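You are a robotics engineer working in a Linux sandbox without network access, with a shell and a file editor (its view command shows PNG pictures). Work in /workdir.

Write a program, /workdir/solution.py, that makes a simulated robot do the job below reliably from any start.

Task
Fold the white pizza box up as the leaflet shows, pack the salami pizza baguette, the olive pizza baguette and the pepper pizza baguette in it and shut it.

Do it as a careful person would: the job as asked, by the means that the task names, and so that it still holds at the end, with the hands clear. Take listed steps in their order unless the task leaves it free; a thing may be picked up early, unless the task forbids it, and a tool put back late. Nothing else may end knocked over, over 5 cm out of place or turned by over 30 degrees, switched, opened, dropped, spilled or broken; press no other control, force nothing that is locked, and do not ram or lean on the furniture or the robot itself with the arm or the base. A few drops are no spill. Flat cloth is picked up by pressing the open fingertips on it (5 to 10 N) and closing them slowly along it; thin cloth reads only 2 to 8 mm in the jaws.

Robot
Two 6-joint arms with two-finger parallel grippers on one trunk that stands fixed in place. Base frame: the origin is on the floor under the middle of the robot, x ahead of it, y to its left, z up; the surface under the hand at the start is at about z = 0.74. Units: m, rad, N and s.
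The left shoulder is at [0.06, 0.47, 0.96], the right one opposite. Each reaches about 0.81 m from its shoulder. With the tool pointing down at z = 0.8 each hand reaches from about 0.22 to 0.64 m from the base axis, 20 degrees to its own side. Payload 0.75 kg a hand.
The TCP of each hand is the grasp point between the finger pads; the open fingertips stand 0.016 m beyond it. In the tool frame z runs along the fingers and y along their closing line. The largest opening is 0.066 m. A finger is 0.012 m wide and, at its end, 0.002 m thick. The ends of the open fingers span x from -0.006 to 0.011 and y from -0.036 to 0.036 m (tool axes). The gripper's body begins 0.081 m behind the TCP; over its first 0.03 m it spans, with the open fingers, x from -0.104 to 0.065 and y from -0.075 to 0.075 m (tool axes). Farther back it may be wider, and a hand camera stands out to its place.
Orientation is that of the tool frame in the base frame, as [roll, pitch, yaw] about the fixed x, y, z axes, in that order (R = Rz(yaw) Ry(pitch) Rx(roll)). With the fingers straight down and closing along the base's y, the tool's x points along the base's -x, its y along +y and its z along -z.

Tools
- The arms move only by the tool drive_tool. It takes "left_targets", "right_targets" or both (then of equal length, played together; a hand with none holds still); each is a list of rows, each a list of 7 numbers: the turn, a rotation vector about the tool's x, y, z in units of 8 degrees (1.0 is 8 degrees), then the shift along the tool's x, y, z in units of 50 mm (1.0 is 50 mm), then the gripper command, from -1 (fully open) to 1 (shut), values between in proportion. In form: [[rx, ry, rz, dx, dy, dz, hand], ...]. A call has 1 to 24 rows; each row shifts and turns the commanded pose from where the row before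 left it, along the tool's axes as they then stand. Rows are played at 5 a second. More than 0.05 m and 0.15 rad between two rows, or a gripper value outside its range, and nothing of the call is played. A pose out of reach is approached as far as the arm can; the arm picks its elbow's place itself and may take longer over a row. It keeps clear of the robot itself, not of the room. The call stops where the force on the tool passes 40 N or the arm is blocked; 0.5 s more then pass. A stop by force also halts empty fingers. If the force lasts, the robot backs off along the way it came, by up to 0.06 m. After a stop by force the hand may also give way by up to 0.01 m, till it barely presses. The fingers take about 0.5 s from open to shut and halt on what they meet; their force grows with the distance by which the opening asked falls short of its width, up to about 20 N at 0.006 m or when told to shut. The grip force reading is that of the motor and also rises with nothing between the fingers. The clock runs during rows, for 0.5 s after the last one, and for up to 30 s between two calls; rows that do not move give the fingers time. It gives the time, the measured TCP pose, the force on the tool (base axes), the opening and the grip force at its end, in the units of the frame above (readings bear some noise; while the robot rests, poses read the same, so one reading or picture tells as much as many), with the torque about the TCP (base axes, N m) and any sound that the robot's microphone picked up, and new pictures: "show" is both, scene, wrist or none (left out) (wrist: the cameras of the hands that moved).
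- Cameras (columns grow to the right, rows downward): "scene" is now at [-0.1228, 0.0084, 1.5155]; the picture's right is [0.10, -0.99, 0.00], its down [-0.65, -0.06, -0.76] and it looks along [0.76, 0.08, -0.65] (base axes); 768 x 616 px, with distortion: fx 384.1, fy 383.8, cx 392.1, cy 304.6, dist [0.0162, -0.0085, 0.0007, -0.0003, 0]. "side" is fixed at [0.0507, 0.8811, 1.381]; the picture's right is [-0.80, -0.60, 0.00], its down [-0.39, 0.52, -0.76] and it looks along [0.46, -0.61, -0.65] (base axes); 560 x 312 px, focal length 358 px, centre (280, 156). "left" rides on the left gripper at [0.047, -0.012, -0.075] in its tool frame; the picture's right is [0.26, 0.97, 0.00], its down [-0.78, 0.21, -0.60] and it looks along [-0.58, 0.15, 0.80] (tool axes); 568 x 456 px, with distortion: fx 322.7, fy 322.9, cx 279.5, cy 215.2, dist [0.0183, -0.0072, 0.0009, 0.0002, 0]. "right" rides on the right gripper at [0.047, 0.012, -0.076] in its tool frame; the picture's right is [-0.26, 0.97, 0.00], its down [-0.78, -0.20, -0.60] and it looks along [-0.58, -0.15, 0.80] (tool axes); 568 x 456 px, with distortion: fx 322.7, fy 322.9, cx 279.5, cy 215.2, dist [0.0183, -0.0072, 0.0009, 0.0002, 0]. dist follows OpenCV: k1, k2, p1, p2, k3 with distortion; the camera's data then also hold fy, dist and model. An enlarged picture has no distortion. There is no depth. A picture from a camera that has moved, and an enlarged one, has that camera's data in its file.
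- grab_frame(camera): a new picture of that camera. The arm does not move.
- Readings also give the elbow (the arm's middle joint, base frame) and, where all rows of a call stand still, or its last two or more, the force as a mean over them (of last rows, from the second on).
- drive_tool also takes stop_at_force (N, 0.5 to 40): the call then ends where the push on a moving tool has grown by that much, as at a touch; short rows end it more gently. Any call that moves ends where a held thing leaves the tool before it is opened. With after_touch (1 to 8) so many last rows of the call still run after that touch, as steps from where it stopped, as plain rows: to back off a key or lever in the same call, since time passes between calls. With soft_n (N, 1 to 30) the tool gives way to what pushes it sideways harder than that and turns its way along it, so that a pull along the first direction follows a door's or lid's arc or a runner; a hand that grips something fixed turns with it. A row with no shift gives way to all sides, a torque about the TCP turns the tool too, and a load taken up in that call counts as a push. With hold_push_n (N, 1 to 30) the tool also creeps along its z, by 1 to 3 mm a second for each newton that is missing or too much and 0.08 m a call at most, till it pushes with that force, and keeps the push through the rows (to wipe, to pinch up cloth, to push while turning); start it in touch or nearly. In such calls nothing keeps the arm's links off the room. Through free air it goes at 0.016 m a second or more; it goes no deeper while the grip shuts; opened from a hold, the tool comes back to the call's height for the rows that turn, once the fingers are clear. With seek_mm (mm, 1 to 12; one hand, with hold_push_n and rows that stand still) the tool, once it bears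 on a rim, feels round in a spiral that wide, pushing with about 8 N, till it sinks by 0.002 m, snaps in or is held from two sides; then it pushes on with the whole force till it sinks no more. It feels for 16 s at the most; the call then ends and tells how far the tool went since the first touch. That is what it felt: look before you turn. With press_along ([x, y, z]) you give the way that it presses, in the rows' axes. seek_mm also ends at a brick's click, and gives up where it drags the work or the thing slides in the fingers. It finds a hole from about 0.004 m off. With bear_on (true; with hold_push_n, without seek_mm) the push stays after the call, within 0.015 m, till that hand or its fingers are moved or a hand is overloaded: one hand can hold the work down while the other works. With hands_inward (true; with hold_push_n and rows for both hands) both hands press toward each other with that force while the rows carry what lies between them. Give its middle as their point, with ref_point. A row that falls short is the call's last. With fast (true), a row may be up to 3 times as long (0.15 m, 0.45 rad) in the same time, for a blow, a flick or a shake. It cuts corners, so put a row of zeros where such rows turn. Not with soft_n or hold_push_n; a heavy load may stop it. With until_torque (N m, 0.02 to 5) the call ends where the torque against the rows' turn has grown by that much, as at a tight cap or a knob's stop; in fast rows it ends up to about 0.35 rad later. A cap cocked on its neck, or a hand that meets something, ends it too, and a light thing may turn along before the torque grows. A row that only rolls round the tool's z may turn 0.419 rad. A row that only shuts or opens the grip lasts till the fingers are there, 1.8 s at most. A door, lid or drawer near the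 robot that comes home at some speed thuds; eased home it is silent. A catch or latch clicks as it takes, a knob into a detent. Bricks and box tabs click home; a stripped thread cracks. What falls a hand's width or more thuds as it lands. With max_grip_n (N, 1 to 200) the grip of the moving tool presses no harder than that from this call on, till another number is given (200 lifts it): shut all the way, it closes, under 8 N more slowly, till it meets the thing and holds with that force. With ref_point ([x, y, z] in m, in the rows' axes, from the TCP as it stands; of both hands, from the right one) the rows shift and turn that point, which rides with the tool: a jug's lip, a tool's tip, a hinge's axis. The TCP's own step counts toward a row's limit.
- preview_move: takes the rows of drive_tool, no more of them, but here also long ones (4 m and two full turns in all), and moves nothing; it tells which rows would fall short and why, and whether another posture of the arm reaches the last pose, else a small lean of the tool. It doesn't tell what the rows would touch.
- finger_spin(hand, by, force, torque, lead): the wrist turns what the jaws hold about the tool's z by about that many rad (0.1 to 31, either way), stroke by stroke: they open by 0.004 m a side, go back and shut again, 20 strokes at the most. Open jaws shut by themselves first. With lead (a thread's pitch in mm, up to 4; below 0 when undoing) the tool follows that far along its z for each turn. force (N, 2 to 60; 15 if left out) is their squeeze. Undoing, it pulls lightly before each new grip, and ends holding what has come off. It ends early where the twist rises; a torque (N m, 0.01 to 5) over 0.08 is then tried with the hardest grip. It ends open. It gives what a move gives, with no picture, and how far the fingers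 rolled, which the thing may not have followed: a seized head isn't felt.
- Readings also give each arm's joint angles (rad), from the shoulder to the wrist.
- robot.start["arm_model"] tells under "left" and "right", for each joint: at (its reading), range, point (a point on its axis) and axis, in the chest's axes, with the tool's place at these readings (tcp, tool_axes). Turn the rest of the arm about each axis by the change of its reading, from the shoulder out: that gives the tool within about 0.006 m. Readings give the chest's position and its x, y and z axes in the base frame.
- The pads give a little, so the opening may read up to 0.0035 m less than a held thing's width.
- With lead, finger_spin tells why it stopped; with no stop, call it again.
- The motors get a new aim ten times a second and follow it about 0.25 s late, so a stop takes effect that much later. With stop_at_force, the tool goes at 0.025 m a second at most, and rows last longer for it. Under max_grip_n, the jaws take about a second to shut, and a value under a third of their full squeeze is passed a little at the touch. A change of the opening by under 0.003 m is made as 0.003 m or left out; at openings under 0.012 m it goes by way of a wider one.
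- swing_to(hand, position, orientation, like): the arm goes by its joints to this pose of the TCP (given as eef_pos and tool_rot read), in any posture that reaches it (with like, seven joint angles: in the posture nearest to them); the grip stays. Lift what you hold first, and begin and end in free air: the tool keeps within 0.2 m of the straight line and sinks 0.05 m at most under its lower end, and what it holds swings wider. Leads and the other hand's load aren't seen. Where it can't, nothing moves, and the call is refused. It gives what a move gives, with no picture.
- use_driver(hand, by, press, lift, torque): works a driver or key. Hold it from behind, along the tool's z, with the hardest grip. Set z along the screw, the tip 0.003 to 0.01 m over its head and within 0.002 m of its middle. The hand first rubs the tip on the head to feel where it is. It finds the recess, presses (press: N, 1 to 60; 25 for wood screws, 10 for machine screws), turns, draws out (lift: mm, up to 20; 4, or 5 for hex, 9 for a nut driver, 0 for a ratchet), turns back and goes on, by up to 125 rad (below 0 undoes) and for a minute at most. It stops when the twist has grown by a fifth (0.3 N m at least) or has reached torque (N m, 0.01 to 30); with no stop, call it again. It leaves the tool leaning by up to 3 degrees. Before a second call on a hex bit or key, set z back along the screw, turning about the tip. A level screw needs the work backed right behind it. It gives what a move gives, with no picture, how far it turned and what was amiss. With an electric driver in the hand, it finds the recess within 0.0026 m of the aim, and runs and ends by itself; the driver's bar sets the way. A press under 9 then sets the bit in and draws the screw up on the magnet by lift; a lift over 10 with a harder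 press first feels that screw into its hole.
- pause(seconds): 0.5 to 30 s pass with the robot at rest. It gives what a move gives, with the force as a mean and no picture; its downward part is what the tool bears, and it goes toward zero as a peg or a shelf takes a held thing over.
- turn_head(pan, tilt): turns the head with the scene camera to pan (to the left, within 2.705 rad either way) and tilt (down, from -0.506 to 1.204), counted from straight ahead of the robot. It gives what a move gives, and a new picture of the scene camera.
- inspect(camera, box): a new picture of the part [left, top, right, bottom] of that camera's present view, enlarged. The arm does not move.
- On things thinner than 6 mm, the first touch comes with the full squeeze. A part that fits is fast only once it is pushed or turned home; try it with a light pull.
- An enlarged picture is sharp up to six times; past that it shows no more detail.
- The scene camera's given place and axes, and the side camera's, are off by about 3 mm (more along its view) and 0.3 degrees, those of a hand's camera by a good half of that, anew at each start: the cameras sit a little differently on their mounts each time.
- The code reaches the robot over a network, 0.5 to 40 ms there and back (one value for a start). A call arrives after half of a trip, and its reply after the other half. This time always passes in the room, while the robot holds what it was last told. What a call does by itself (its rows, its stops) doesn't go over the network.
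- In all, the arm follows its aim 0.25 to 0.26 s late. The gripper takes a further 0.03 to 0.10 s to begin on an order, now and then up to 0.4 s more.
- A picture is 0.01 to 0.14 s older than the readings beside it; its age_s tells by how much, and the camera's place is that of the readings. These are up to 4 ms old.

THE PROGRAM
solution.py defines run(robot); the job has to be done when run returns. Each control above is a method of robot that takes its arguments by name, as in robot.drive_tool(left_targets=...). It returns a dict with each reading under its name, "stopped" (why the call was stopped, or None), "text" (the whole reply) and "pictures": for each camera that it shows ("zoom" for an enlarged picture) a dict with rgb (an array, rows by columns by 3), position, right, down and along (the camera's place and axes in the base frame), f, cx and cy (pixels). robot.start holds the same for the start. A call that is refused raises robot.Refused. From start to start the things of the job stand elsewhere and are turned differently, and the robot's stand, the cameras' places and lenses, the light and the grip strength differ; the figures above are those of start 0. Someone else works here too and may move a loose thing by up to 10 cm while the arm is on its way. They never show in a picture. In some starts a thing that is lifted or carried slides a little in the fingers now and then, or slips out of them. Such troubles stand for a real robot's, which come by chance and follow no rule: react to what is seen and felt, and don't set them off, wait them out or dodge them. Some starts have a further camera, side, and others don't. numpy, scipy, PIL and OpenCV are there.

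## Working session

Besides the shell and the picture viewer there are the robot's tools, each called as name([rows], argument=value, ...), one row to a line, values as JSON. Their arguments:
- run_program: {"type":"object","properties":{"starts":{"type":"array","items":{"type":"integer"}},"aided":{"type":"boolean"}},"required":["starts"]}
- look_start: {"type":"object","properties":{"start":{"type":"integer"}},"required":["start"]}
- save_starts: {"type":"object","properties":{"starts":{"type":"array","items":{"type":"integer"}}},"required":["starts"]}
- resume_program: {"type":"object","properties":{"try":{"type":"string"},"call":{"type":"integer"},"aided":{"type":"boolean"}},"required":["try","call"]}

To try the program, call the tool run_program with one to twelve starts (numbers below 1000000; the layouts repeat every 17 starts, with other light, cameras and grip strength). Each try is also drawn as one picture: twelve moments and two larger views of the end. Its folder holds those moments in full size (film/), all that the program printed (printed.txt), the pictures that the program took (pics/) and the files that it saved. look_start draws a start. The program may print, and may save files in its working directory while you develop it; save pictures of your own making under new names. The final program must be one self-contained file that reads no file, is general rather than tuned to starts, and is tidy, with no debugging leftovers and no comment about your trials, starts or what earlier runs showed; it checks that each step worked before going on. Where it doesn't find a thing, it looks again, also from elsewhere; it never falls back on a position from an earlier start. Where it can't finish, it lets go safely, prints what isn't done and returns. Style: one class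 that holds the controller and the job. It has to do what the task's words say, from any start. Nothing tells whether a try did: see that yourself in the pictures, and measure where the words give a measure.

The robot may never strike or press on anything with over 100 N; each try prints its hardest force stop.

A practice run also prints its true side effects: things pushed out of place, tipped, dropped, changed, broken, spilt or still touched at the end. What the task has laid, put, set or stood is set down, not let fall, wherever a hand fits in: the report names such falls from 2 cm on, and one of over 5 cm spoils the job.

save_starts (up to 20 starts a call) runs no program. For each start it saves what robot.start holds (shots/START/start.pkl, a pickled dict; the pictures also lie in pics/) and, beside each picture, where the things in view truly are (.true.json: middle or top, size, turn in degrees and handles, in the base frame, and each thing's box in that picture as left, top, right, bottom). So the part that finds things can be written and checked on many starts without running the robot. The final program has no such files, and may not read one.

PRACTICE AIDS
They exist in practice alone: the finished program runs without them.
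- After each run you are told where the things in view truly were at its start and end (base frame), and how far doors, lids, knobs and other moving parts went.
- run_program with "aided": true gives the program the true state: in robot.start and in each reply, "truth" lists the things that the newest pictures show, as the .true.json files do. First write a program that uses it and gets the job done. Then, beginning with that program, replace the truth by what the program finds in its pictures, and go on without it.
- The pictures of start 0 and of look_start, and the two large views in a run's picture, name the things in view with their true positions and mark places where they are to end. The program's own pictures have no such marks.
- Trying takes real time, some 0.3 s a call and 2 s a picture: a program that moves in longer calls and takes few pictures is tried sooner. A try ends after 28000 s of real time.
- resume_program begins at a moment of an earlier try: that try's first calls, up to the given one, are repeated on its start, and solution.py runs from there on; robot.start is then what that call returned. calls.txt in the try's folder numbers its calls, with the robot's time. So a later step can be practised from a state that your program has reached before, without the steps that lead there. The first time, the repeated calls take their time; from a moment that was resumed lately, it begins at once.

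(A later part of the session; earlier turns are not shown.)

```bash
cd /workdir && cat src/d_fold.py
```

```text
    # ---- Holding and bending card ----

    def on_panel(self, panel, spot, angles=None):
        """Where a spot (x, y, z) of the flat drawing is at these hinge angles, and the panel's turn."""
        turn, shift = panel_frames({**self.angles(), **(angles or {})})[panel]
        return shift + turn @ spot, turn

    def grip_on(self, panel, spot, way, angles=None, flipped=True):
        """The pose that pinches a panel. Spot and the fingers' heading are those of the flat drawing."""
        point, turn = self.on_panel(panel, vec(*spot, 0), angles)
        return point, turn @ Rz(way) @ LEVEL @ Rz(180 * flipped), 0.0

    def take(self, arm, pose, opening=0.034):
        self.approach(arm, (*pose[:2], opening))
        self.pinch(arm)

    def crease(self, arm, pose, start, peak, rest, seconds):
        """Bend a pinched panel far past its place, let the crease set, and ease it back."""
        self.follow(arm, [pose(angle) for angle in steps(start, peak, 4)])
        self.wait(seconds)
        self.check_pinch(arm)
        self.follow(arm, [pose(angle) for angle in steps(peak, rest, 4)])

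    def stands_at(self, place, slack):
        return np.hypot(*(self.state[BOX[:2]] - place)) < slack and abs(self.state[BOX[3]]) < 5 * slack

    def folding_place(self, least=0.402, inset=0.07):
        """A place at the table's edge that both arms reach, with room for the flat blank."""
        return max(least, self.edge + inset), np.clip(0.2, self.free[0] + 0.23, self.free[1] - 0.41)

    # ---- Leaflet, step 2: the side walls ----

    def wall_spot(self):
        """Where along a side wall the left hand works, so that its wrist stays well bent."""
        return np.clip(0.25 - self.state[BOX[1]], -0.075, 0.06)

    def drag_blank(self, place):
        arm, point = self.left, vec(-0.02, 0.085, 0.011)
        self.approach(arm, (point, self.facing(arm, point, 0), 0.06))
        self.press_down(arm, 8)
        self.carry(place, [arm], [self.hand(arm)], hold_push_n=8)
        self.shift(arm, (0, 0, 0.05))
        self.clear_view(arm, {})

    def start_near_side(self):
        """With one finger on the bottom, the other hooks the overhanging wall and rolls it up."""
        arm, place = self.left, self.folding_place(0.418, 0.13)
        self.attempt("square the blank to the table's edge", lambda: self.stands_at(place, 0.01),
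                     lambda: self.drag_blank(place))

        def pose(lean, width, opening, lift=0.0):
            return (*by_finger(1, vec(-0.101, y, 0.008 + lift), Ry(lean) @ JAWS_X, width)[:2], opening)

        y = self.wall_spot()
        self.approach(arm, pose(-20, 0.06, 0.06), pose(-20, 0.06, 0.06, 0.065))
        self.press_down(arm, 6)
        squeeze = [pose(-20, max(opening, 0.052), opening) for opening in (0.056, 0.052, 0.048, 0.044)]
        self.follow(arm, squeeze + squeeze[-1:] * 2, hold_push_n=6, max_grip_n=8)
        width = self.width(arm)
        self.follow(arm, [pose(lean, width, 0.044) for lean in steps(-20, 42, 4)], hold_push_n=6)
        self.follow(arm, [pose(27, width, OPEN, 0.01), pose(0, width, OPEN, 0.06)], max_grip_n=200)
        self.clear_view(arm, {"near side": 30})

    def start_far_side(self):
        """The left hand pins the far wall down while the right one tips the blank up about it."""
        wall, hinge = self.angle("near side") + 3, vec(0.1065, 0, CARD / 2)

        def pose(rise):
            for way in range(52, 53 + int(rise / 2)):
                point, tool, _ = self.grip_on("near side", (-0.1245, -0.128), way, {"near side": wall - 0.7 * rise})
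                point, tool = hinge + Ry(rise) @ (point - hinge), Ry(rise) @ tool
                if self.reaches(self.right, point, tool):
                    break
            return point, tool, 0.0

        self.take(self.right, pose(0), 0.04)
        if self.angle("far side") < LEAST_TO_SCOOP:
            self.approach(self.left, (vec(0.118, 0.04, 0.011), DOWN, 0.0))
            self.press_down(self.left, 12, bear_on=True)
            self.follow(self.right, [pose(rise) for rise in np.r_[steps(0, 52, 2.5), steps(52, 27, 2.5)]])
            self.shift(self.left, (0.02, 0, 0.06))
            self.follow(self.right, [pose(rise) for rise in steps(27, 0, 2.5)])
            self.clear_view(self.left, {"far side": 17, "near side": 75})

    def crease_side(self, side):
        """Close the jaws round a wall so that it stands up between them, and crease it."""
        arm, wall, sense = self.left, f"{side} side", SIDES[side]
        start = self.angle(wall)
        if start < LEAST_TO_SCOOP:
            raise RuntimeError(f"the {wall} has stayed flat")
        y, depth = self.wall_spot(), min(0.022, WALL * sind(start) - 0.002)

        def scooping(opening):
            angle = max(start, heading((max(opening - CARD, 0), depth)))
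            edge = self.on_panel(wall, vec(sense * 0.156, y, 0), {wall: angle})[0]
            edge[0] += sense * max(0, opening - 0.026) / 3
            point = by_finger(sense, edge, JAWS_X, max(opening, CARD), depth)[0]
            return point, JAWS_X, opening * (opening > 0.012)

        def bent(angle):
            spot = sense * (0.156 - depth), y
            return moved(self.grip_on(wall, spot, 90 + 90 * sense, {wall: angle}, sense > 0), (0, 0, 0.002))

        self.approach(arm, scooping(0.05))
        self.follow(arm, [scooping(w) for w in (*steps(0.05, 0.026, 0.006), *steps(0.026, 0.002, 0.003), 0, 0)])
        self.check_pinch(arm)
        self.crease(arm, bent, 90, 144, 86, 30)
        if side == "near" and not self.stands_at(self.folding_place(), 0.01):
            self.carry(self.folding_place(), [arm], [bent(86)])
        self.let_go(arm)
        if side == "far" and self.holds(self.right):
            self.let_go(self.right)
            self.park(self.right)
        self.clear_view(arm, {wall: 84})

    def raise_near_side(self):
        if self.angle("near side") < LEAST_TO_SCOOP:
            self.start_near_side()
        self.crease_side("near")

    def raise_far_side(self):
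        if self.angle("near side") < 70 or not self.stands_at(self.folding_place(), 0.025):
            self.raise_near_side()
        if self.angle("far side") < 55:
            self.start_far_side()
        self.crease_side("far")

    # ---- Step 3: the ears ----

    def near_wall_grip(self, angle):
        return self.grip_on("near side", (-0.132, 0.035), -20, {"near side": angle})

    def restore_blank(self):
        """Bring the half-folded blank back to where it is worked on, if it has strayed."""
        if not self.stands_at(self.folding_place(), 0.025):
            pose = self.near_wall_grip(self.angle("near side") + 1)
            self.take(self.left, pose)
            self.carry(self.folding_place(), [self.left], [pose])
            self.let_go(self.left)
            self.clear_view(self.left, {})

    def fold_back_ear(self, side):
        ear, wall, sense = f"{side} back ear", f"{side} side", SIDES[side]

        def pose(angle):
            return self.grip_on(ear, (sense * 0.1335, 0.149), 90 + 90 * sense, {ear: angle, wall: 85})

        self.take(self.left, pose(self.angle(ear)), 0.03)
        self.crease(self.left, pose, self.angle(ear), 150, 84, 20)
        self.let_go(self.left, 0.024)
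        self.clear_view(self.left, {ear: 82, wall: 84})

    def fold_front_ear(self, side):
        """Sweep an ear in with the shut fingers, as the wrist can't turn that far here."""
        arm, ear, sense = self.left, f"{side} front ear", SIDES[side]

        def pose(angle, lift=0.0, off=0.009):
            point = self.on_panel(ear, vec(sense * 0.156, -0.1433, -off), {ear: angle})[0]
            point[2] = 0.05 + lift
            tool = self.leaning(arm, point - (0, 0, 0.02), Rx(-27) @ JAWS_X_FLIPPED)
            return point + 0.02 * tool[:, 2], tool, 0.0

        start = self.angle(ear)
        self.approach(arm, pose(start, 0, 0.018), pose(start, 0.05, 0.018))
        self.follow(arm, [pose(angle) for angle in steps(start, 133, 9)])
        self.wait(20)
        self.follow(arm, [pose(angle) for angle in steps(133, 60, 10)] + [pose(60, 0.05)])
        self.clear_view(arm, {ear: 88, f"{side} side": 84})

    def open_ears(self):
        return [(side, end) for end in ("back", "front") for side in SIDES
                if self.angle(f"{side} {end} ear") < 72]

    def fold_ears(self):
        self.restore_blank()
        point = vec(0, -0.19, 0.011)
        pose = point, self.facing(self.right, point, 36), 0.04
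        self.approach(self.right, pose, moved(pose, (0, 0, 0.06)))
        self.press_down(self.right, 8, bear_on=True)
        for side, end in self.open_ears():
            (self.fold_back_ear if end == "back" else self.fold_front_ear)(side)
        self.shift(self.right, (0, 0, 0.06))
        self.clear_view(self.right, {})

    # ---- Steps 4 to 6: the front wall ----

    def front_angles(self, rise, fold):
        top = min(max(fold / 2, fold - 13), 90)
        return {"front wall": rise, "wall top": top, "inner wall": fold - top}

    def front_fold(self):
        return self.angle("wall top") + self.angle("inner wall")

    def raise_front(self):
        """The left hand holds the near wall while the right one's fingers roll the front up and over."""
        left, right = self.arms
        rise, fold = self.angle("front wall"), self.front_fold()
        out = 0.092 if fold < 35 else 0.04

        def pushing(rise, fold, out=out, off=0.005):
            panel = "inner wall" if out > 0.05 else "front wall"
            point = self.on_panel(panel, vec(-0.075, -0.1065 - out, -off), self.front_angles(rise, fold))[0]
            point[2] = max(point[2], 0.008)
            return point, self.facing(right, point, 38), 0.0

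        held = self.near_wall_grip(self.angle("near side") + 1)
        self.take(left, held, 0.03)
        if rise < 20:
            beside = moved(pushing(0, 0, 0.095), (0, -0.032, 0.008))
            self.approach(right, moved(beside, (0, 0, 0.018)), moved(beside, (0, 0, 0.06)))
            self.shift(left, (0.009, 0, 0.06), stride=0.01)
            self.follow(right, [beside, pushing(0, 0, 0.095)], stride=0.008)
        else:
            self.approach(right, pushing(rise, fold, off=0.018))
        held = moved(self.near_wall_grip(92), (0, 0, -0.002))
        self.follow(left, [held], stride=0.01)
        rises = steps(max(rise, 5), 90, 4)
        x, y = self.folding_place(0.375 + np.clip(self.state[BOX[1]] - 0.1, 0, 0.027))
        place = x, np.clip(0.19, y - 0.09, y)
        self.carry(place, self.arms, [held, [pushing(angle, fold) for angle in rises]], 1 - cosd(rises))
        self.follow(right, [pushing(90, angle, 0.085) for angle in (fold, *steps(fold, 120, 8))])
        self.let_go(left, 0.03, 0.07)
        self.clear_view(left, self.front_angles(90, 88))
        if self.angle("front wall") < 80 or self.front_fold() < 60:
            raise RuntimeError("the front wall hasn't rolled over")

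    def lock_front(self):
        """Straddle the front, squeeze the inner wall down, and rock it till its tabs click."""
        self.restore_blank()
        self.raise_front()
        arm, x, start = self.left, 0.045, self.front_fold()
        pitch = next((p for p in range(0, 24, 3) if self.reaches(arm, vec(x, -0.108, 0.01), Ry(-p) @ DOWN)), 24)

        def pose(fold, lift=0.0, gap=0.004):
            point = self.on_panel("inner wall", vec(x, -0.2036, -0.0025), self.front_angles(90, fold))[0]
            return by_finger(1, point + (0, 0, lift), Rx(-3) @ Ry(-pitch) @ DOWN, point[1] + 0.108 + gap)

        self.approach(arm, pose(start, 0.025, 0.011), pose(start, 0.06, 0.011))
        self.follow(arm, [pose(start, 0, 0.011)] + [pose(fold) for fold in steps(start, 112, 5)], stride=0.008)
        self.shift(self.right, (0, 0, 0.05))
        self.park(self.right)
        self.heard = ""
        for poses in ([pose(fold, -0.003) for fold in steps(112, 136, 5)],
                      [pose(fold, -0.004, 0.002) for fold in steps(136, 160, 5)],
                      [pose(160, -0.004, 0.002)] * 2,
                      [(*pose(fold, 0, 0)[:2], 0.0) for fold in (165, 170, 175, 180, 180, 180)],
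                      [(*pose(180, lift, 0)[:2], 0.0) for lift in (0.002, 0.004, 0.006, 0.008, 0.008)]):
            self.follow(arm, poses, may_stop=True)
        for number, roll in enumerate((-10, 3) * 6):
            tool = Rx(roll) @ Ry(-pitch) @ DOWN
            point = by_finger(-1, vec(x, -0.108, 0.013), tool, self.width(arm))[0]
            self.follow(arm, [(point, tool, 0.0)] * 3, stride=0.002, may_stop=True)
            if roll > 0 and number > 2 and self.heard.count("click") >= 2:
                break
        self.let_go(arm, 0.04, 0.07)
        self.clear_view(arm, self.front_angles(90, 180))

    # ---- Steps 7 and 8: the lid, its wings and its flap ----

    def box_grip(self, roll=0.0, lift=0.0):
        """The right hand's pinch on the near wall, with the box rolled about the blank's far edge."""
        point, tool, _ = self.grip_on("near side", (-0.133, -0.045), 47, {"near side": 90})
        pivot = vec(0.13, 0, 0)
        return pivot + Ry(roll) @ (point - pivot) + (0, 0, lift), Ry(roll) @ tool, 0.0

    def hold_box(self, place, slack=0.012):
        """Pinch the near wall with the right hand, bring the box to a place and hold it down."""
        arm = self.right
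        if not self.holds(arm):
            self.take(arm, self.box_grip(), 0.03)
        if not self.stands_at(place, slack):
            self.follow(arm, [self.box_grip()])
            self.carry(place, [arm], [self.box_grip()])
        self.follow(arm, [self.box_grip(lift=-0.003)])
        self.look()

    def release_box(self):
        if self.holds(self.right):
            self.follow(self.right, [self.box_grip()])
            self.let_go(self.right, back=0.075)
            self.clear_view(self.right, {})

    def lid_place(self):
        return max(0.41, self.edge + 0.09), np.clip(0.17, self.free[0] + 0.125, self.free[1] - 0.33)

    def flap_grip(self, x, back, lid, flap):
        return self.grip_on("flap", (x, 0.3755), -68, {"back wall": back, "lid": lid, "flap": flap})

    def raise_lid(self):
        """Slip a finger under the flap while the blank is rolled, pinch it and draw the lid up."""
        left, right = self.arms
        x, start = -0.04, self.angle("back wall")

        def under(rise, opening=0.045):
            edge = self.on_panel("flap", vec(x, 0.3995, 0), {"back wall": 0.55 * rise, "lid": 0.45 * rise, "flap": 0})
            tool = Rx(-45 - rise / 3) @ Ry(-22) @ DOWN
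            return (*by_finger(1, edge[0], tool, max(opening, CARD), 0.022)[:2], opening)

        if start + self.angle("lid") < 12:
            place = self.lid_place()
            self.hold_box((place[0], np.clip(self.free[1] - 0.6, self.free[0] + 0.125, place[1])))
            beside, beneath = (by_finger(1, vec(x, *at), under(0)[1], 0.045) for at in ((0.41, 0.015), (0.381, 0.006)))
            self.approach(left, moved(beside, (0, 0.008, 0.025)), moved(beside, (0, -0.01, 0.08)))
            self.follow(right, [self.box_grip(roll) for roll in steps(0, 15, 3)])
            self.follow(left, [beside, beneath], stride=0.008)
            self.follow(right, [self.box_grip(roll) for roll in steps(15, 0, 3)] + [self.box_grip(lift=-0.003)])
            self.follow(left, [under(rise) for rise in steps(3, 30, 3)]
                        + [under(30, opening) for opening in (0.037, 0.029, 0.021, 0.013, 0, 0, 0)])
            self.check_pinch(left)
            start = 16.5
        else:
            self.hold_box(self.lid_place())
            self.take(left, self.flap_grip(x, start, self.angle("lid"), self.angle("flap")), 0.04)
        backs = steps(start, 90, 2.5)
        poses = [self.flap_grip(x, back, 13.5 + back / 8, 0) for back in backs]
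        self.carry(self.lid_place(), self.arms, [poses, self.box_grip(lift=-0.003)], steps(0, 1, 1 / len(backs)))
        self.follow(left, [self.flap_grip(x, 90, lid, 0) for lid in (27, 30, 33)])
        self.wait(20)
        self.check_pinch(left)
        self.follow(left, [self.flap_grip(x, back, 0.4 * back, 0) for back in steps(85, 50, 5)])
        self.let_go(left, 0.04, 0.05)
        self.clear_view(left, {"back wall": 42, "lid": 20, "flap": 0})

    def lid_is_up(self):
        return self.angle("back wall") + self.angle("lid") > 46

    def fold_wing(self, side):
        wing, sense = f"{side} wing", SIDES[side]
        self.attempt("raise the lid", self.lid_is_up, self.raise_lid)
        self.hold_box(self.lid_place())

        def pose(angle):
            slant = 28 if side == "near" else np.clip(12 + angle / 5, 12, 28)
            return self.grip_on(wing, (sense * 0.1255, 0.3215), -90 - sense * slant, {wing: angle})

        self.take(self.left, pose(self.angle(wing)), 0.04)
        self.crease(self.left, pose, self.angle(wing), 150, 95, 40)
        self.let_go(self.left, 0.024, 0.075)
        self.clear_view(self.left, {wing: 84, **{name: self.angle(name) for name in ("back wall", "lid", "flap")}})

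    def fold_flap(self):
        self.attempt("raise the lid", self.lid_is_up, self.raise_lid)
        self.hold_box(self.lid_place())
        back, lid, start = map(self.angle, ("back wall", "lid", "flap"))

        def pose(angle):
            share = np.clip((angle - start) / 50, 0, 1)
            return self.flap_grip(0.02, back + (42 - back) * share, lid + (13 - lid) * share, angle)

        self.take(self.left, pose(start), 0.04)
        self.crease(self.left, pose, start, 145, 95, 40)
        self.let_go(self.left, 0.03, 0.05)
        self.clear_view(self.left, {"back wall": 42, "lid": 16, "flap": 83})

    def fold_lid_edges(self):
        for side in ("near", "far"):
            self.attempt(f"fold the {side} wing in", lambda: self.angle(f"{side} wing") > 81.5,
                         lambda: self.fold_wing(side))
        self.attempt("fold the flap in", lambda: self.angle("flap") > 74, self.fold_flap)
```

```bash
cd /workdir && cat src/e_pack.py
```

```text
    # ---- Packing ----

    def from_room(self, point, tool, opening):
        return self.to_box(point), self.box_frame()[1].T @ tool, opening

    def baguette_grip(self, arm, point, yaw, pitch):
        """The open jaws round a baguette's middle, leaning along it toward the shoulder."""
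        along = Rz(yaw)[:, 0] * np.sign(Rz(yaw)[:, 0] @ (point - SHOULDER[arm.name]))
        tip = point + (0, 0, TRAY_FLOOR + 0.0025 + 0.004 * sind(pitch))
        return self.from_room(tip, Rz(heading(along)) @ Ry(-pitch) @ DOWN, OPEN)

    def slot_grip(self, arm, kind, pitch, box):
        turn = rotmat((0, 0, box[3]))
        slot = box[:3] + turn @ vec(SLOTS[kind], 0.007 * SENSE[arm.name], CARD - TRAY_FLOOR)
        return self.baguette_grip(arm, slot, heading(turn[:, 1]), min(pitch, 26))

    def packing_way(self, kind, point, yaw, box):
        """The arm and the least pitch with which one grip takes a baguette to its slot, if any."""
        for pitch, arm in product((0, 10, 18, 26, 35), self.arms):
            if pitch > 26 and arm is self.left and box[1] - point[1] < 0.238:
                continue
            poses = self.baguette_grip(arm, point, yaw, pitch), self.slot_grip(arm, kind, pitch, box)
            if all(self.reaches(arm, *moved(pose, (0, 0, lift))[:2]) for pose in poses for lift in (0, LIFT)):
                return arm, pitch
        return None

    def arrange(self, food):
        """Move the box, and the tray as little as will do, till each baguette can go to its slot."""
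        room = self.tray[0][0] - self.edge - 0.09 if self.tray else 0
        shifts = product(np.linspace(0, -max(room, 0), 13), np.linspace(0, 0.12 * bool(self.tray), 13), [0])
        for shift, gap in product(sorted(map(np.array, shifts), key=np.linalg.norm), (0.122, 0.142)):
            box = vec(max(0.378, self.edge + 0.075), self.free[0] + shift[1] + gap, self.state[BOX[2]], 0)
            if box[1] < min(self.free[1] - 0.3, 0.26) and all(
                    self.packing_way(kind, point + (shift + (slack, 0, 0)) * self.on_tray(point), yaw,
                                     box + (slack, 0, 0, 0))
                    for kind, (point, yaw) in food.items() for slack in (0, 0.008)):
                if not self.stands_at(box[:2], 0.006):
                    self.hold_box(box[:2], 0.006)
                    self.release_box()
                if shift.any():
                    self.drag_tray(shift)
                return
        raise RuntimeError("a baguette is out of reach")

    def on_tray(self, point):
        return bool(self.tray) and outside(((point - self.tray[0]) @ Rz(self.tray[1]))[:2], TRAY) < 0

    def drag_tray(self, shift):
        """Slide the tray by two fingertips that press on a free strip of its floor."""
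        food = self.find_food()
        if not self.tray:
            raise RuntimeError("the tray can't be made out")
        middle, yaw = self.tray
        strips = [middle + Rz(yaw) @ vec(along, 0, 0) for along in np.arange(-0.07, 0, 0.002)]
        strip = max(strips[::-1], key=lambda p: min([0.04] + [
            outside(((p - point) @ Rz(turn))[:2], SAUCE) for point, turn in food.values()]))
        for pitch, arm in product((0, 8, 16, 24), self.arms[::-1]):
            poses = [self.from_room(strip + way + (0, 0, 0.012), Rz(yaw) @ Ry(-pitch) @ DOWN, 0.06)
                     for way in (0, shift)]
            if all(self.reaches(arm, *pose[:2]) for pose in poses):
                break
        hover = moved(poses[0], (0, 0, 0.07))
        self.travel(arm, self.solve(arm, *hover[:2]), hover[2])
        view = self.hand_view(arm)
        for point, turn in food.values():
            if outside(((strip - point) @ Rz(turn))[:2], SAUCE) < 0.03:
                self.sight_baguette(view, point, turn)
        self.arrive(arm, moved(poses[0], (0, 0, 0.02)))
        self.follow(arm, poses[:1], stride=0.006)
        self.press_down(arm, 9)
        self.follow(arm, poses[1:], stride=0.007, hold_push_n=9)
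        self.shift(arm, (0, 0, 0.06))
        self.park(arm)
        self.find_food()
        self.tray_moved = self.tray_moved + (self.tray[0] - middle if self.tray else shift)

    def sight_baguette(self, view, point, yaw, height=SAUCE_HEIGHT):
        """Place a baguette exactly by a hand's camera."""
        matches = self.outlines(view, view.sauce, SAUCE, point, 0.03, yaw + np.arange(-12, 13), height, 0.001)
        if not matches or matches[0][0] < 0.2:
            raise RuntimeError("the baguette isn't where it was")
        return matches[0][1:]

    def grasp_baguette(self, arm, point, yaw, pitch):
        hover = moved(self.baguette_grip(arm, point, yaw, pitch), (0, 0, LIFT))
        self.travel(arm, self.solve(arm, *hover[:2]), OPEN)
        pose = self.baguette_grip(arm, *self.sight_baguette(self.hand_view(arm), point, yaw), pitch)
        self.arrive(arm, moved(pose, (0, 0, 0.028)))
        self.follow(arm, [pose], stride=0.006)
        for _ in range(3):
            self.set_jaws(arm, [0] * 8, max_grip_n=4.5)
            if self.width(arm) < 0.052:
                break
            self.shift(arm, (0, 0, 0.002))
        self.follow(arm, [(*moved(self.hand(arm), (0, 0, LIFT))[:2], 0.0)], stride=0.012)
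        self.check_load(arm)

    def check_load(self, arm):
        if not 0.036 < self.width(arm) < 0.054:
            raise RuntimeError("the baguette isn't in the hand")

    def pack(self, kind):
        """Take one baguette from the tray and set it down in its slot."""
        self.look()
        food = self.find_food()
        wanted = {name: food[name] for name in SLOTS if name in food and not self.in_box(food[name][0])}
        if kind not in wanted:
            raise RuntimeError(f"the {kind} baguette is not to be seen")
        if not all(self.packing_way(name, *at, self.state[BOX]) for name, at in wanted.items()):
            self.arrange(wanted)
            wanted = self.find_food()
        way = kind in wanted and self.packing_way(kind, *wanted[kind], self.state[BOX])
        if not way:
            raise RuntimeError(f"the {kind} baguette is out of reach")
        arm, pitch = way
        self.grasp_baguette(arm, *wanted[kind], pitch)
        for _ in range(2):
            slot = (*self.slot_grip(arm, kind, pitch, self.state[BOX])[:2], 0.0)
            self.follow(arm, [moved(slot, (0, 0, LIFT))], stride=0.015)
            self.look()
        self.arrive(arm, moved(slot, (0, 0, 0.03)))
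        self.check_load(arm)
        self.follow(arm, [slot], stride=0.005)
        if kind == "olive":
            self.shift(arm, (0.022, 0, 0), stride=0.004, may_stop=True)
        self.set_jaws(arm, [self.width(arm) + 0.008] * 4, max_grip_n=200)
        self.shift(arm, (0, 0, LIFT), stride=0.012)
        self.clear_view(arm, {})

    def in_box(self, point):
        return np.abs(self.to_box(point)[:2]).max() < 0.085

    def is_packed(self, kind):
        food = self.find_food()
        return kind in food and self.in_box(food[kind][0])

    # ---- Step 9: shutting ----

    def behind_lid(self, back, lid, out=0.09, off=0.005):
        """The left hand's shut fingers on the outside of the lid, this far out from its hinge."""
        point = self.on_panel("lid", vec(0, 0.1559 + out, -off), {"back wall": back, "lid": lid})[0]
        slope = back + lid
        tool = Rx(min(slope - 132, -22 - 0.6 * np.clip(slope - 135, 0, 25))) @ Ry(-15) @ DOWN
        return point, self.leaning(self.left, point, tool), 0.0

    def push_lid(self, first, last, out):
        self.follow(self.left, [self.behind_lid(90, lid, out) for lid in steps(first, last, 3)])
        point = self.hand(self.left, self.joints(self.left))[0]
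        if np.linalg.norm(point - self.hand(self.left)[0]) > 0.013:
            raise RuntimeError("the lid catches")

    def shut_lid(self):
        """The left hand pushes the lid down; the right one backs the box and tucks the flap in."""
        left, right = self.arms

        def at_front(y, z):
            return vec(-0.02, y, z), Rx(40) @ JAWS_X_FLIPPED, 0.0

        self.fold_lid_edges()
        self.hold_box((self.edge + 0.125, self.lid_place()[1]))
        back, lid = self.angle("back wall"), self.angle("lid")
        self.approach(left, self.behind_lid(back, lid, off=0.02), self.behind_lid(back, lid, 0.13, 0.06))
        self.follow(left, [self.behind_lid(back + (90 - back) * share, lid + (25 - lid) * share)
                           for share in steps(0, 1, 0.08)])
        self.push_lid(25, 37, 0.09)
        self.let_go(right, 0.024, 0.09)
        self.follow(right, [at_front(-0.135, 0.08), at_front(-0.13, 0.04)])
        self.arrive(right, at_front(-0.114, 0.035))
        self.push_lid(37, 47, 0.09)
        self.push_lid(47, 57, 0.09)
        self.follow(left, [self.behind_lid(90, 57 + k, 0.09 + 0.008 * k) for k in range(1, 11)])
        self.follow(right, [at_front(-0.125, 0.04)])
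        self.arrive(right, at_front(-0.125, 0.07))
        self.push_lid(67, 76, 0.17)
        self.follow(right, [at_front(-0.092, 0.07)], stride=0.005)
        self.push_lid(76, 84, 0.17)
        self.follow(right, [at_front(-0.125, 0.07), at_front(-0.125, 0.04)])
        self.follow(left, [self.behind_lid(90, lid, 0.17) for lid in steps(84, 93, 2)])
        self.wait(10)
        self.shift(left, (0, 0, 0.06), stride=0.01)
        self.shift(right, (0, -0.02, 0.06))
        self.expect({"back wall": 90, "lid": 90, "flap": 90, "near wing": 90, "far wing": 90})
        self.park(right)
        self.wait(10)
        self.clear_view(left, {})

    def is_shut(self):
        return self.angle("back wall") + self.angle("lid") > 175 and self.angle("flap") > 80

    # ---- The job ----

    def survey(self):
        """Find the box and the table, and learn the arms' errors from views of the flat blank."""
        for arm in self.arms:
            self.park(arm)
        self.find_box()
        self.measure_table(self.zoom_on(self.card_points(), 0.2))
        self.find_food()
        views = {"left": [((-0.05, 0.26, 0.11), Rx(-45) @ Ry(-22) @ DOWN), ((0.06, 0.1, 0.09), Ry(-45) @ JAWS_X),
                          ((-0.08, 0.08, 0.08), Ry(40) @ JAWS_X), ((0, -0.08, 0.08), JAWS_X_FLIPPED)],
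                 "right": [((-0.05, -0.2, 0.15), Rz(60) @ Ry(-38) @ DOWN),
                           ((-0.06, -0.12, 0.08), Rx(27) @ JAWS_X_FLIPPED)]}
        for arm in self.arms:
            for point, tool in views[arm.name]:
                q = self.solve(arm, vec(*point), self.leaning(arm, vec(*point), tool))
                if within(q, JOINT_EASE) and self.gaps(arm, [(q, OPEN)])[0] > 0.025:
                    self.travel(arm, q, OPEN)
                    self.look(arm)
            self.park(arm)
        self.surveyed = True

    def back_off(self):
        """Set down what is held, let go, park the arms and look at everything anew."""
        for arm in self.arms:
            if np.abs(arm.aim - PARKED).max() > 0.1:
                self.take_over(arm)
                arm.adrift = True
                if arm.opening == 0 and self.width(arm) > 0.03:
                    drop = max(self.hand(arm)[0][2] - 0.007, 0)
                    self.shift(arm, (0, 0, -drop), stride=0.004, stop_at_force=6, may_stop=True)
                self.set_jaws(arm, [min(OPEN, self.width(arm) + 0.015)] * 3, max_grip_n=200, may_stop=True)
                self.follow(arm, [drawn_back(self.hand(arm), 0.07)], stride=0.012, may_stop=True)
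                arm.adrift = True
        self.unseen.update(HINGE)
        for arm in self.arms:
            self.park(arm)
        self.find_box()

    def attempt(self, aim, done, step):
        """Repeat a step until a look shows it done, backing off whenever it misses."""
        for _ in range(TRIES):
            if done():
                return
            try:
                step()
            except RuntimeError as miss:
                print(f"Trying to {aim}: {miss}.")
                self.back_off()
        if not done():
            raise RuntimeError(f"could not {aim}")

    def plan(self):
        """What is to be done in order: its name, how to tell that it is done, and how to do it."""
        def stands(hinge, least):
            return lambda: self.angle(hinge) > least

        return [
            ("survey the table", lambda: self.surveyed, self.survey),
            ("raise the near side wall", stands("near side", 72), self.raise_near_side),
            ("raise the far side wall", stands("far side", 80), self.raise_far_side),
            ("set the near side wall upright", stands("near side", 80), self.raise_near_side),
            ("fold the ears in", lambda: not self.open_ears(), self.fold_ears),
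            ("lock the front wall", lambda: self.angle("front wall") > 82 and self.front_fold() > 150,
             self.lock_front),
            ("raise the lid", self.lid_is_up, self.raise_lid),
            ("fold the wings and the flap in", lambda: min(map(self.angle, NAMES[-3:])) > 74,
             self.fold_lid_edges),
            ("let go of the box", lambda: not self.holds(self.right), self.release_box),
            *[(f"pack the {kind} baguette", partial(self.is_packed, kind), partial(self.pack, kind))
              for kind in SLOTS],
            ("put the tray back", lambda: np.linalg.norm(self.tray_moved) < 0.02,
             lambda: self.drag_tray(-self.tray_moved)),
            ("shut the lid", self.is_shut, self.shut_lid),
        ]

    def run(self):
        plan = self.plan()
        for number, step in enumerate(plan):
            try:
                self.attempt(*step)
            except RuntimeError as failure:
                print(f"Stopped: {failure}. Not done: {', '.join(aim for aim, *_ in plan[number:])}.")
                return
        print("The box is folded, packed and shut.")


def run(robot):
    BoxPacker(robot).run()
```

```bash
cd /workdir && cat dev.py | head -80; cat rep.py; cat solution.py | head -60; ls runs | tail -20; ls runs/061_start2 2>/dev/null | head; cat boxm.py | grep -n "def true_box" -A25
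```

```text
import numpy as np, json, cv2, time, kin
from scipy.spatial.transform import Rotation as Rot
from boxm import *
np.set_printoptions(precision=1,suppress=True,linewidth=170)
DOWN=np.diag([-1.,1,-1])
def Rz(a): return Rot.from_euler('z',a,degrees=True).as_matrix()
def Ry(a): return Rot.from_euler('y',a,degrees=True).as_matrix()
def Rx(a): return Rot.from_euler('x',a,degrees=True).as_matrix()
def sind(a): return np.sin(np.radians(a))
def cosd(a): return np.cos(np.radians(a))
def V(*a): return np.array(a,float)
def grip(w): return float(np.clip(1-2*w/0.066,-1,1))
SHORT={'left side':'LS','right side':'RS','left front ear':'LF','right front ear':'RF','left back ear':'LB','right back ear':'RB','front wall':'FW','wall top':'WT','inner wall':'IW','back wall':'BW','lid':'LID','left lid wing':'LW','right lid wing':'RW','lid flap':'FL'}
class Dev:
    def __init__(s,robot):
        s.r=robot; s.last=robot.start; s.cmd={}; s.g={}; s.T={}; s.bias={}; s.f=open('log.txt','w'); s.n=0
        s.cam=dict(robot.start.get('pictures') or {})
        for h in ('left','right'):
            s.cmd[h]=s.pose(h); s.bias[h]=(np.zeros(3),np.eye(3)); s.g[h]=grip(s.last[h+'_grip_width'])
        s.take(robot.start)
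    def log(s,*a): print(*a,file=s.f,flush=True)
    def take(s,r):
        if 'left_eef_pos' in r: s.last=r
        for t in r.get('truth') or []: s.T[t['name']]=t
        s.seen=[t['name'] for t in r.get('truth') or []]
        for k,p in (r.get('pictures') or {}).items(): s.cam[k]=p
        return r
    def box(s): s.c,s.B=true_box({k:v for k,v in s.T.items() if k in s.seen or k=='white pizza box'}); return s.c,s.B
    def pose(s,h):
        return np.array(s.last[h+'_eef_pos']),Rot.from_euler('xyz',s.last[h+'_tool_rot']).as_matrix()
    def true(s,h):
        p,R=s.pose(h);b,D=s.bias[h];return p+b,D@R
    def rows(s,h,poses):
        p,R=s.cmd[h];out=[]
        for q,Q,g in poses:
            out.append([*(Rot.from_matrix(R.T@Q).as_rotvec()/np.radians(8)),*(R.T@(q-p)/0.05),g]);p,R=q,Q
            j=kin.ik(h,q,Q)
            if j is None or j[2]<0.3 or j[4]<0.15 or j[4]>2.15 or abs(j[5])>3.0 or j[1]>1.2: s.log('!! IK',h,q*1000,j if j is None else np.degrees(j))
        s.cmd[h]=(p,R);s.g[h]=g
        return [[float(x) for x in r] for r in out]
    def interp(s,h,keys,step=0.03,astep=0.12):
        p,R=s.cmd[h];g0=s.g[h];out=[]
        for q,Q,g in keys:
            q=np.array(q,float);Q=R if Q is None else Q;g=g0 if g is None else g
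            w=Rot.from_matrix(R.T@Q).as_rotvec()
            n=int(max(1,np.ceil(np.linalg.norm(q-p)/step),np.ceil(np.linalg.norm(w)/astep)))
            out+=[(p+(q-p)*k/n,R@Rot.from_rotvec(w*k/n).as_matrix(),g0+(g-g0)*k/n) for k in range(1,n+1)]
            p,R,g0=q,Q,g
        return out
    def play(s,h,poses,**kw):
        for i in range(0,len(poses),24):
            k=dict(kw)
            if i+24<len(poses): k.pop('show',None)
            s.take(s.r.drive_tool(**{h+'_targets':s.rows(h,poses[i:i+24])},**k))
            if s.last['stopped']:
                s.log('STOP',s.last['stopped'])
                s.cmd[h]=s.pose(h);break
        extra=[l for l in s.last['text'].split('\n') if not l.startswith(('left_','right_','time_s','chest','head pan','left joints','right joints','stops so'))]
        if extra: s.log('   text:',extra)
        return s.last
    def go(s,h,q,Q=None,g=None,step=0.03,**kw): return s.play(h,s.interp(h,[(q,Q,g)],step),**kw)
    # box frame: P is the point `pt` of the tool (default: middle of the finger ends)
    def tocmd(s,h,P,Q,pt=(0.002,0,0.016)):
        b,D=s.bias[h];R=s.B@Q;return s.c+s.B@np.array(P)-R@np.array(pt)-b,D.T@R
    def bpath(s,h,keys,pt=(0.002,0,0.016),step=0.03,astep=0.12,off=None,**kw):
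        K=[]
        for P,Q,w in keys:
            p,R=s.tocmd(h,P,Q,pt)
            if off is not None: p=p+off[0];R=off[1]@R
            K.append((p,R,None if w is None else grip(w)))
        s.aim=s.tocmd(h,P,Q,pt)
        return s.play(h,s.interp(h,K,step,astep),**kw)
    def bgo(s,h,P,Q,w=None,fix=0,**kw):
        s.bpath(h,[(P,Q,w)],**kw)
        for i in range(fix): s.trim(h)
    def trim(s,h):
        p,R=s.pose(h);a,A=s.aim;c,C=s.cmd[h]
        s.go(h,c+(a-p),A@R.T@C)
    def off(s,h):
        p,R=s.pose(h);c,C=s.cmd[h];return c-p,C@R.T
def rep(f,*pairs):
    f='/workdir/'+(f if f.endswith('.py') else 'src/'+{'a':'a_head','b':'b_move','c':'c_see','d':'d_fold','e':'e_pack'}[f]+'.py');s=open(f).read()
    for a,b in zip(pairs[::2],pairs[1::2]):
        assert s.count(a)==1,(s.count(a),a)
        s=s.replace(a,b)
    open(f,'w').write(s)
import sys; sys.path.insert(0,'/workdir')
from core import *
import pickle
Q0=Rz(-90)@DOWN;Q1=Rz(90)@DOWN
class J(Core):
    def shot(s,a,P,Q,tag):
        try: a.free(P,upright(s,a.h,P,Q),0.06,tries=0)
        except Abort as e: s.log('skip',tag,e);return
        r=s.take(s.r.grab_frame(camera=a.h));s.out.append((tag,a.h,{k:v for k,v in s.now.items() if k not in('pictures','truth')},r['pictures'][a.h]))
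    def run(s):
        s.out=[];s.box();L,R=s.L,s.R
        L.free(s.B.T@(V(0.30,0.62,1.06)-s.c),s.B.T@Q0,tries=0);R.free(s.B.T@(V(0.3,-0.45,1.02)-s.c),s.B.T@Q1,tries=0)
        s.head(float(np.arctan2(s.c[1]+0.05,s.c[0]+0.13)),0.9);s.box();s.out.append(('scene',None,None,s.cam['scene']))
        s.out.append(('zoom',None,None,s.zoom((0,0.09,0),150)))
        for i,(P,Q) in enumerate([((0,0.1,0.16),Q0),((-0.1,0.05,0.07),Ry(-20)@Q0),((-0.1,0.05,0.07),Ry(40)@Q0),((0.1,0.05,0.07),Q0),((0.08,0.05,0.07),Ry(-50)@Q0),((0,-0.1,0.08),Q1),((0.04,-0.1,0.08),DOWN),((0,0.25,0.1),DOWN),((0,0.36,0.06),Rx(-45)@Ry(-22)@DOWN)]): s.shot(L,P,Q,'L%d'%i)
        L.free(s.B.T@(V(0.30,0.62,1.06)-s.c),s.B.T@Q0,via=[((0,0.3,0.2),DOWN,None)],tries=0)
        for i,(P,Q) in enumerate([((-0.05,-0.2,0.15),lean(s,'right',(0,-0.2,0),38)),((-0.1,-0.125,0.06),Rx(52)@Q1),((0,-0.19,0.06),lean(s,'right',(0,-0.2,0),38)),((-0.03,-0.05,0.07),lean(s,'right',(0,-0.2,0),40)),((-0.04,-0.1,0.08),Rx(27)@Q1)]): s.shot(R,P,Q,'R%d'%i)
        s.head(float(np.arctan2(s.c[1]+0.05,s.c[0]+0.13)),0.9)
        s.out.append(('zoom2',None,None,s.zoom((0,0.09,0),150)))
        pickle.dump((s.T,s.c,s.B,s.out,s.r.start['arm_model']),open('cal.pkl','wb'))
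def run(robot): main(J,robot)
049_start2
050_start2
051_start2
052_start2
053_start2
054_start2
055_start2
056_start2
057_start2
058_start2
059_start2
060_start2
061_start1
061_start10
061_start12
061_start14
061_start20
061_start21
061_start6
061_start7
56:def true_box(T_):
57-    c=np.array(T_['white pizza box']['centre']);A=[];B=[]
58-    P={'left side':(-.1065,0),'right side':(.1065,0),'front wall':(0,-.1065),'back wall':(0,.1065)}
59-    A=[(0,0)];B=[c[:2]]
60-    for n,p in P.items():
61-        if 'white pizza box '+n in T_: A.append(p);B.append(T_['white pizza box '+n]['pivot'][:2])
62-    A=np.array(A);B=np.array(B);a=A-A.mean(0);b=B-B.mean(0)
63-    yaw=np.arctan2((a[:,0]*b[:,1]-a[:,1]*b[:,0]).sum(),(a*b).sum()) if len(A)>2 else np.radians(T_['white pizza box']['yaw'])
64-    R=Rot.from_euler('z',yaw).as_matrix()
65-    return np.r_[B.mean(0)-R[:2,:2]@A.mean(0),0.74],R
```

```bash
cd /workdir && cat dry2.py; d=$(ls -d runs/061* | head -1); ls $d; head -20 $d/calls.txt; cat montage.py
```

```text
"""dry run of job.py on a perfect robot: python3 dry2.py layouts..."""
import sys,pickle,json,glob,traceback,collections
from job import *
import job,boxm
np.set_printoptions(precision=0,suppress=True,linewidth=190)
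EDGE={0:.34,7:.335,13:.34}
class Dry(BoxPacker):
    def __init__(s,i):
        st=pickle.load(open('/workdir/shots/%d/start.pkl'%i,'rb'));s.i=i;s.init=True
        T={t['name']:t for f in glob.glob('/workdir/shots/%s/pics/*.true.json'%i) for t in (lambda j:j if isinstance(j,list) else j['things'])(json.load(open(f)))}
        super().__init__(SimpleNamespace(start=st));s.init=False
        c,B=boxm.true_box(T);s.state[BOX]=(*c,np.radians(heading(B[:,0])))
        t=T.get('baking tray',{'centre':[.543,-.168],'yaw':90});s.tray0=[vec(*t['centre'][:2],.74),t['yaw']%180-90];s.food={}
        for k,n in enumerate(SLOTS):
            t=T.get(n+' pizza baguette',{'centre':[.463+.08*k,-.168],'yaw':90});s.food[n]=(vec(*t['centre'][:2],.74),t['yaw']%180)
        s.worst={};s.notes=[];s.rows=0
        for a in s.arms: a.pinched=False
    def note(s,k,v,limit):
        st=[f.name for f in traceback.extract_stack() if f.filename.endswith('job.py') and f.name not in('run','attempt','<lambda>','follow','shift','set_jaws','arrive','crease','approach','take','press_down','raise_near_side','raise_far_side','fold_lid_edges','clear_view','let_go','pinch')]
        k=('/'.join(st[-2:] if st[-1] in('travel','carry') else st[-1:]),k)
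        if v<limit: s.worst[k]=min(s.worst.get(k,9e9),v)
    def joints(s,a): return super().joints(a) if s.init else a.aim
    def call(s,*a,**k): return {}
    def regain(s,a): a.adrift=False
    def width(s,a): return 0.047 if a.opening==0 and getattr(s,'loaded',0) else (0.002 if a.pinched else 0) if a.opening==0 else a.opening
    def check_pinch(s,a): a.pinched=True
    def let_go(s,a,*x,**k): a.pinched=False;super().let_go(a,*x,**k)
    def play(s,arms,courses,**k):
        s.heard='click click'
        for n,ts in enumerate(zip(*courses)):
            s.rows+=1
            for a,(q,w) in zip(arms,ts):
                j=np.degrees(np.abs(q-a.aim)).max();s.note(a.name[0]+' jump',-j,-22)
                a.aim=q;a.opening=w
                m=np.degrees(np.minimum(q-JOINT_RANGE[0],JOINT_RANGE[1]-q));m[2]-=14;m[4]-=4*(q[4]<1);s.note('%s q%d'%(a.name[0],m.argmin()),m.min(),2.5)
            if n%2 and n<len(courses[0])-1: continue
            B=[s.body(a,a.aim,a.opening) for a in s.arms]
            s.note('hands',cKDTree(B[0]).query(B[1],distance_upper_bound=.03)[0].min()*1000,20)
            for a in arms: s.note(a.name[0]+' room',s.room_gap(B[a is s.right][2*len(FINGER):])*1000,10)
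        return True
    def look(s,arm=None): s.unseen.clear()
    def find_box(s): pass
    def zoom_on(s,*a): pass
    def hand_view(s,a): pass
    def measure_table(s,v):
        s.edge=EDGE.get(s.i,.293);s.find_food();s.free=s.free[0],max(s.free[0]+0.70,s.card_points()[:,1].max()+0.015)
    def find_food(s):
        s.tray=list(s.tray0);s.free=s.tray[0][1]+np.abs(Rz(s.tray[1])[1,:2])@TRAY[:2],s.free[1]
        return dict(s.food)
    def sight_baguette(s,v,p,y,h=0): return p,y
    def drag_tray(s,shift):
        def pd(*a,**k):
            s.food={k:(p+shift*s.on_tray(p),y) for k,(p,y) in s.food.items()};s.tray0[0]=s.tray0[0]+shift
        s.press_down=pd;super().drag_tray(shift);del s.press_down;s.notes.append('tray %s'%(shift[:2]*1000))
    def grasp_baguette(s,a,p,y,pitch): s.loaded=1;s.notes.append('%s%d'%(a.name[0],pitch));super().grasp_baguette(a,p,y,pitch)
    def pack(s,kind): super().pack(kind);s.loaded=0;s.food[kind]=(s.to_room((SLOTS[kind],0,0)),90)
    def is_packed(s,kind): return getattr(s,'p'+kind,0) or s.in_box(s.food[kind][0]) and (setattr(s,'p'+kind,1) or 1)
    def carry(s,place,*a,**k): s.notes.append('%s'%(np.array(place)*1000));super().carry(place,*a,**k)
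    def travel(s,a,q,w):
        try: super().travel(a,q,w)
        except RuntimeError:
            s.notes.append('\n   from %s gap %.0f to %s gap %.0f room %.0f'%(np.degrees(a.aim),s.gaps(a,[(a.aim,w)])[0]*1000,np.degrees(q),s.gaps(a,[(q,w)])[0]*1000,s.room_gap(s.body(a,q,w))*1000));raise
    def back_off(s): raise SystemError(traceback.format_exc().split('\n')[-12:])
def one(i):
    s=Dry(i);err=''
    try: s.run()
    except SystemError as e: err='FAIL '+' < '.join(l.split(' in ')[-1] for l in e.args[0] if ' in ' in l)
    return 'L%d rows %d %s %s\n   %s'%(i,s.rows,' '.join(s.notes),err,'; '.join('%s %s %.0f'%(*k,v) for k,v in s.worst.items()))
if __name__=='__main__':
    from multiprocessing import Pool
    for r in Pool(2).map(one,[int(a) for a in sys.argv[1:]] or range(17),1): print(r)
cal.pkl
calls.txt
film
film.png
log.txt
pics
printed.txt
rec.pkl
solution.py
1 4.4 s drive_tool
2 8.7 s drive_tool
3 10.0 s turn_head
4 10.0 s inspect
5 13.6 s drive_tool
6 13.6 s grab_frame
7 15.8 s drive_tool
8 15.8 s grab_frame
9 19.0 s drive_tool
10 19.0 s grab_frame
11 21.6 s drive_tool
12 21.6 s grab_frame
13 24.5 s drive_tool
14 24.6 s grab_frame
15 29.9 s drive_tool
16 32.7 s drive_tool
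17 32.7 s grab_frame
18 37.1 s drive_tool
19 37.1 s grab_frame
20 41.1 s drive_tool
import sys, cv2, numpy as np
def montage(files, out, cols, scale=1.0, crop=None):
    ims=[]
    for f in files:
        im=cv2.imread(f)
        if crop: im=im[crop[1]:crop[3],crop[0]:crop[2]]
        im=cv2.resize(im,None,fx=scale,fy=scale,interpolation=cv2.INTER_AREA if scale<1 else cv2.INTER_CUBIC)
        cv2.putText(im,'/'.join(f.split('/')[-3:])[-34:],(4,14),0,0.45,(0,255,255),1)
        ims.append(im)
    h=max(i.shape[0] for i in ims); w=max(i.shape[1] for i in ims)
    rows=(len(ims)+cols-1)//cols
    M=np.zeros((rows*h,cols*w,3),np.uint8)
    for k,i in enumerate(ims):
        M[k//cols*h:k//cols*h+i.shape[0],k%cols*w:k%cols*w+i.shape[1]]=i
    cv2.imwrite(out,M)
if __name__=='__main__':
    montage(sys.argv[4:],sys.argv[1],int(sys.argv[2]),float(sys.argv[3]))
```

```bash
cd /workdir && d=runs/061_start1; ls $d/pics | head -20; ls -la $d/pics | sed -n 4,8p; cat $d/pics/$(ls $d/pics | grep zoom.json | head -1) | head -40; cat $d/printed.txt | head; grep -n "def main" -A30 core.py
```

```text
000_left.json
000_left.png
000_right.json
000_right.png
000_scene.json
000_scene.png
000_side.json
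000_side.png
004_scene.json
004_scene.png
005_zoom.json
005_zoom.png
007_left.json
007_left.png
010_left.json
010_left.png
012_left.json
012_left.png
015_left.json
015_left.png
-rw-r--r-- 1 agent agent    273 Jan  1  1970 000_left.json
-rw-r--r-- 1 agent agent 371182 Jan  1  1970 000_left.png
-rw-r--r-- 1 agent agent    277 Jan  1  1970 000_right.json
-rw-r--r-- 1 agent agent 414116 Jan  1  1970 000_right.png
-rw-r--r-- 1 agent agent    278 Jan  1  1970 000_scene.json
{"position": [-0.1419, 0.038, 1.5], "right": [0.5046, -0.8633, 0.0], "down": [-0.6768, -0.3956, -0.6208], "along": [0.536, 0.3133, -0.784], "f": 791.4, "cx": 386.5, "cy": 380.3, "age_s": 0.028}155:def main(cls,robot):
156-    j=cls(robot)
157-    try: j.run()
158-    except Abort as e: j.log('ABORT',e);print('ABORT',e)
159-    import pickle;pickle.dump(j.rec,open('rec.pkl','wb'))
160-def lean(job,h,P,tilt,spin=0):
161-    """tool pointing away from the shoulder, in the box frame"""
162-    d=job.c+job.B@np.array(P)-kin.SH[h]
163-    return job.B.T@Rz(np.degrees(np.arctan2(d[1],d[0])))@Ry(-tilt)@DOWN@Rz(spin)
164-def staged(cls,robot,stages,stop=None):
165-    """dev only: run the stages, saving the state after each so that resume_program can go on from there"""
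166-    import pickle,glob,traceback
167-    j=cls(robot);key=lambda r:'state_%.1f_%.4f_%.4f.pkl'%(r['time_s'],r['left_eef_pos'][0],r['right_eef_pos'][1]);done=[]
168-    if robot.start['time_s']>0.5:
169-        best=None
170-        for f in glob.glob('/workdir/runs/*/state_*.pkl'):
171-            t,a,b=map(float,f.split('state_')[1][:-4].split('_'));e=abs(t-robot.start['time_s'])/3+abs(a-robot.start['left_eef_pos'][0])*300+abs(b-robot.start['right_eef_pos'][1])*300
172-            if best is None or e<best[0]: best=(e,f)
173-        j.log('resume',best);d,l,r,done=pickle.load(open(best[1],'rb'));T=j.T;j.__dict__.update(d);j.T.update(T);j.L.__dict__.update(l);j.R.__dict__.update(r)
174-    try:
175-        for n in stages:
176-            if n in done: continue
177-            getattr(j,n)();done.append(n)
178-            d={k:v for k,v in j.__dict__.items() if k not in('r','now','f','rec','L','R','seen','cam')};d['cam']={k:{a:b for a,b in v.items() if a!='rgb'} for k,v in j.cam.items()}
179-            pickle.dump((d,*[{k:v for k,v in a.__dict__.items() if k!='job'} for a in (j.L,j.R)],done),open(key(j.now),'wb'));j.log('== %s done at %.1f'%(n,j.now['time_s']))
180-    except Abort as e: j.log('ABORT',e);print('ABORT',e)
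181-    except Exception: j.log(traceback.format_exc());print('ERR')
182-def upright(job,h,P,Q):
183-    """Q leaned toward the shoulder no more than the reach asks"""
184-    d=job.c+job.B@np.array(P)-kin.SH[h];u=job.B.T@V(d[1],-d[0],0)/np.hypot(d[0],d[1]);L=kin.L3+0.016
185-    for t in np.arange(0,60,0.5):
```

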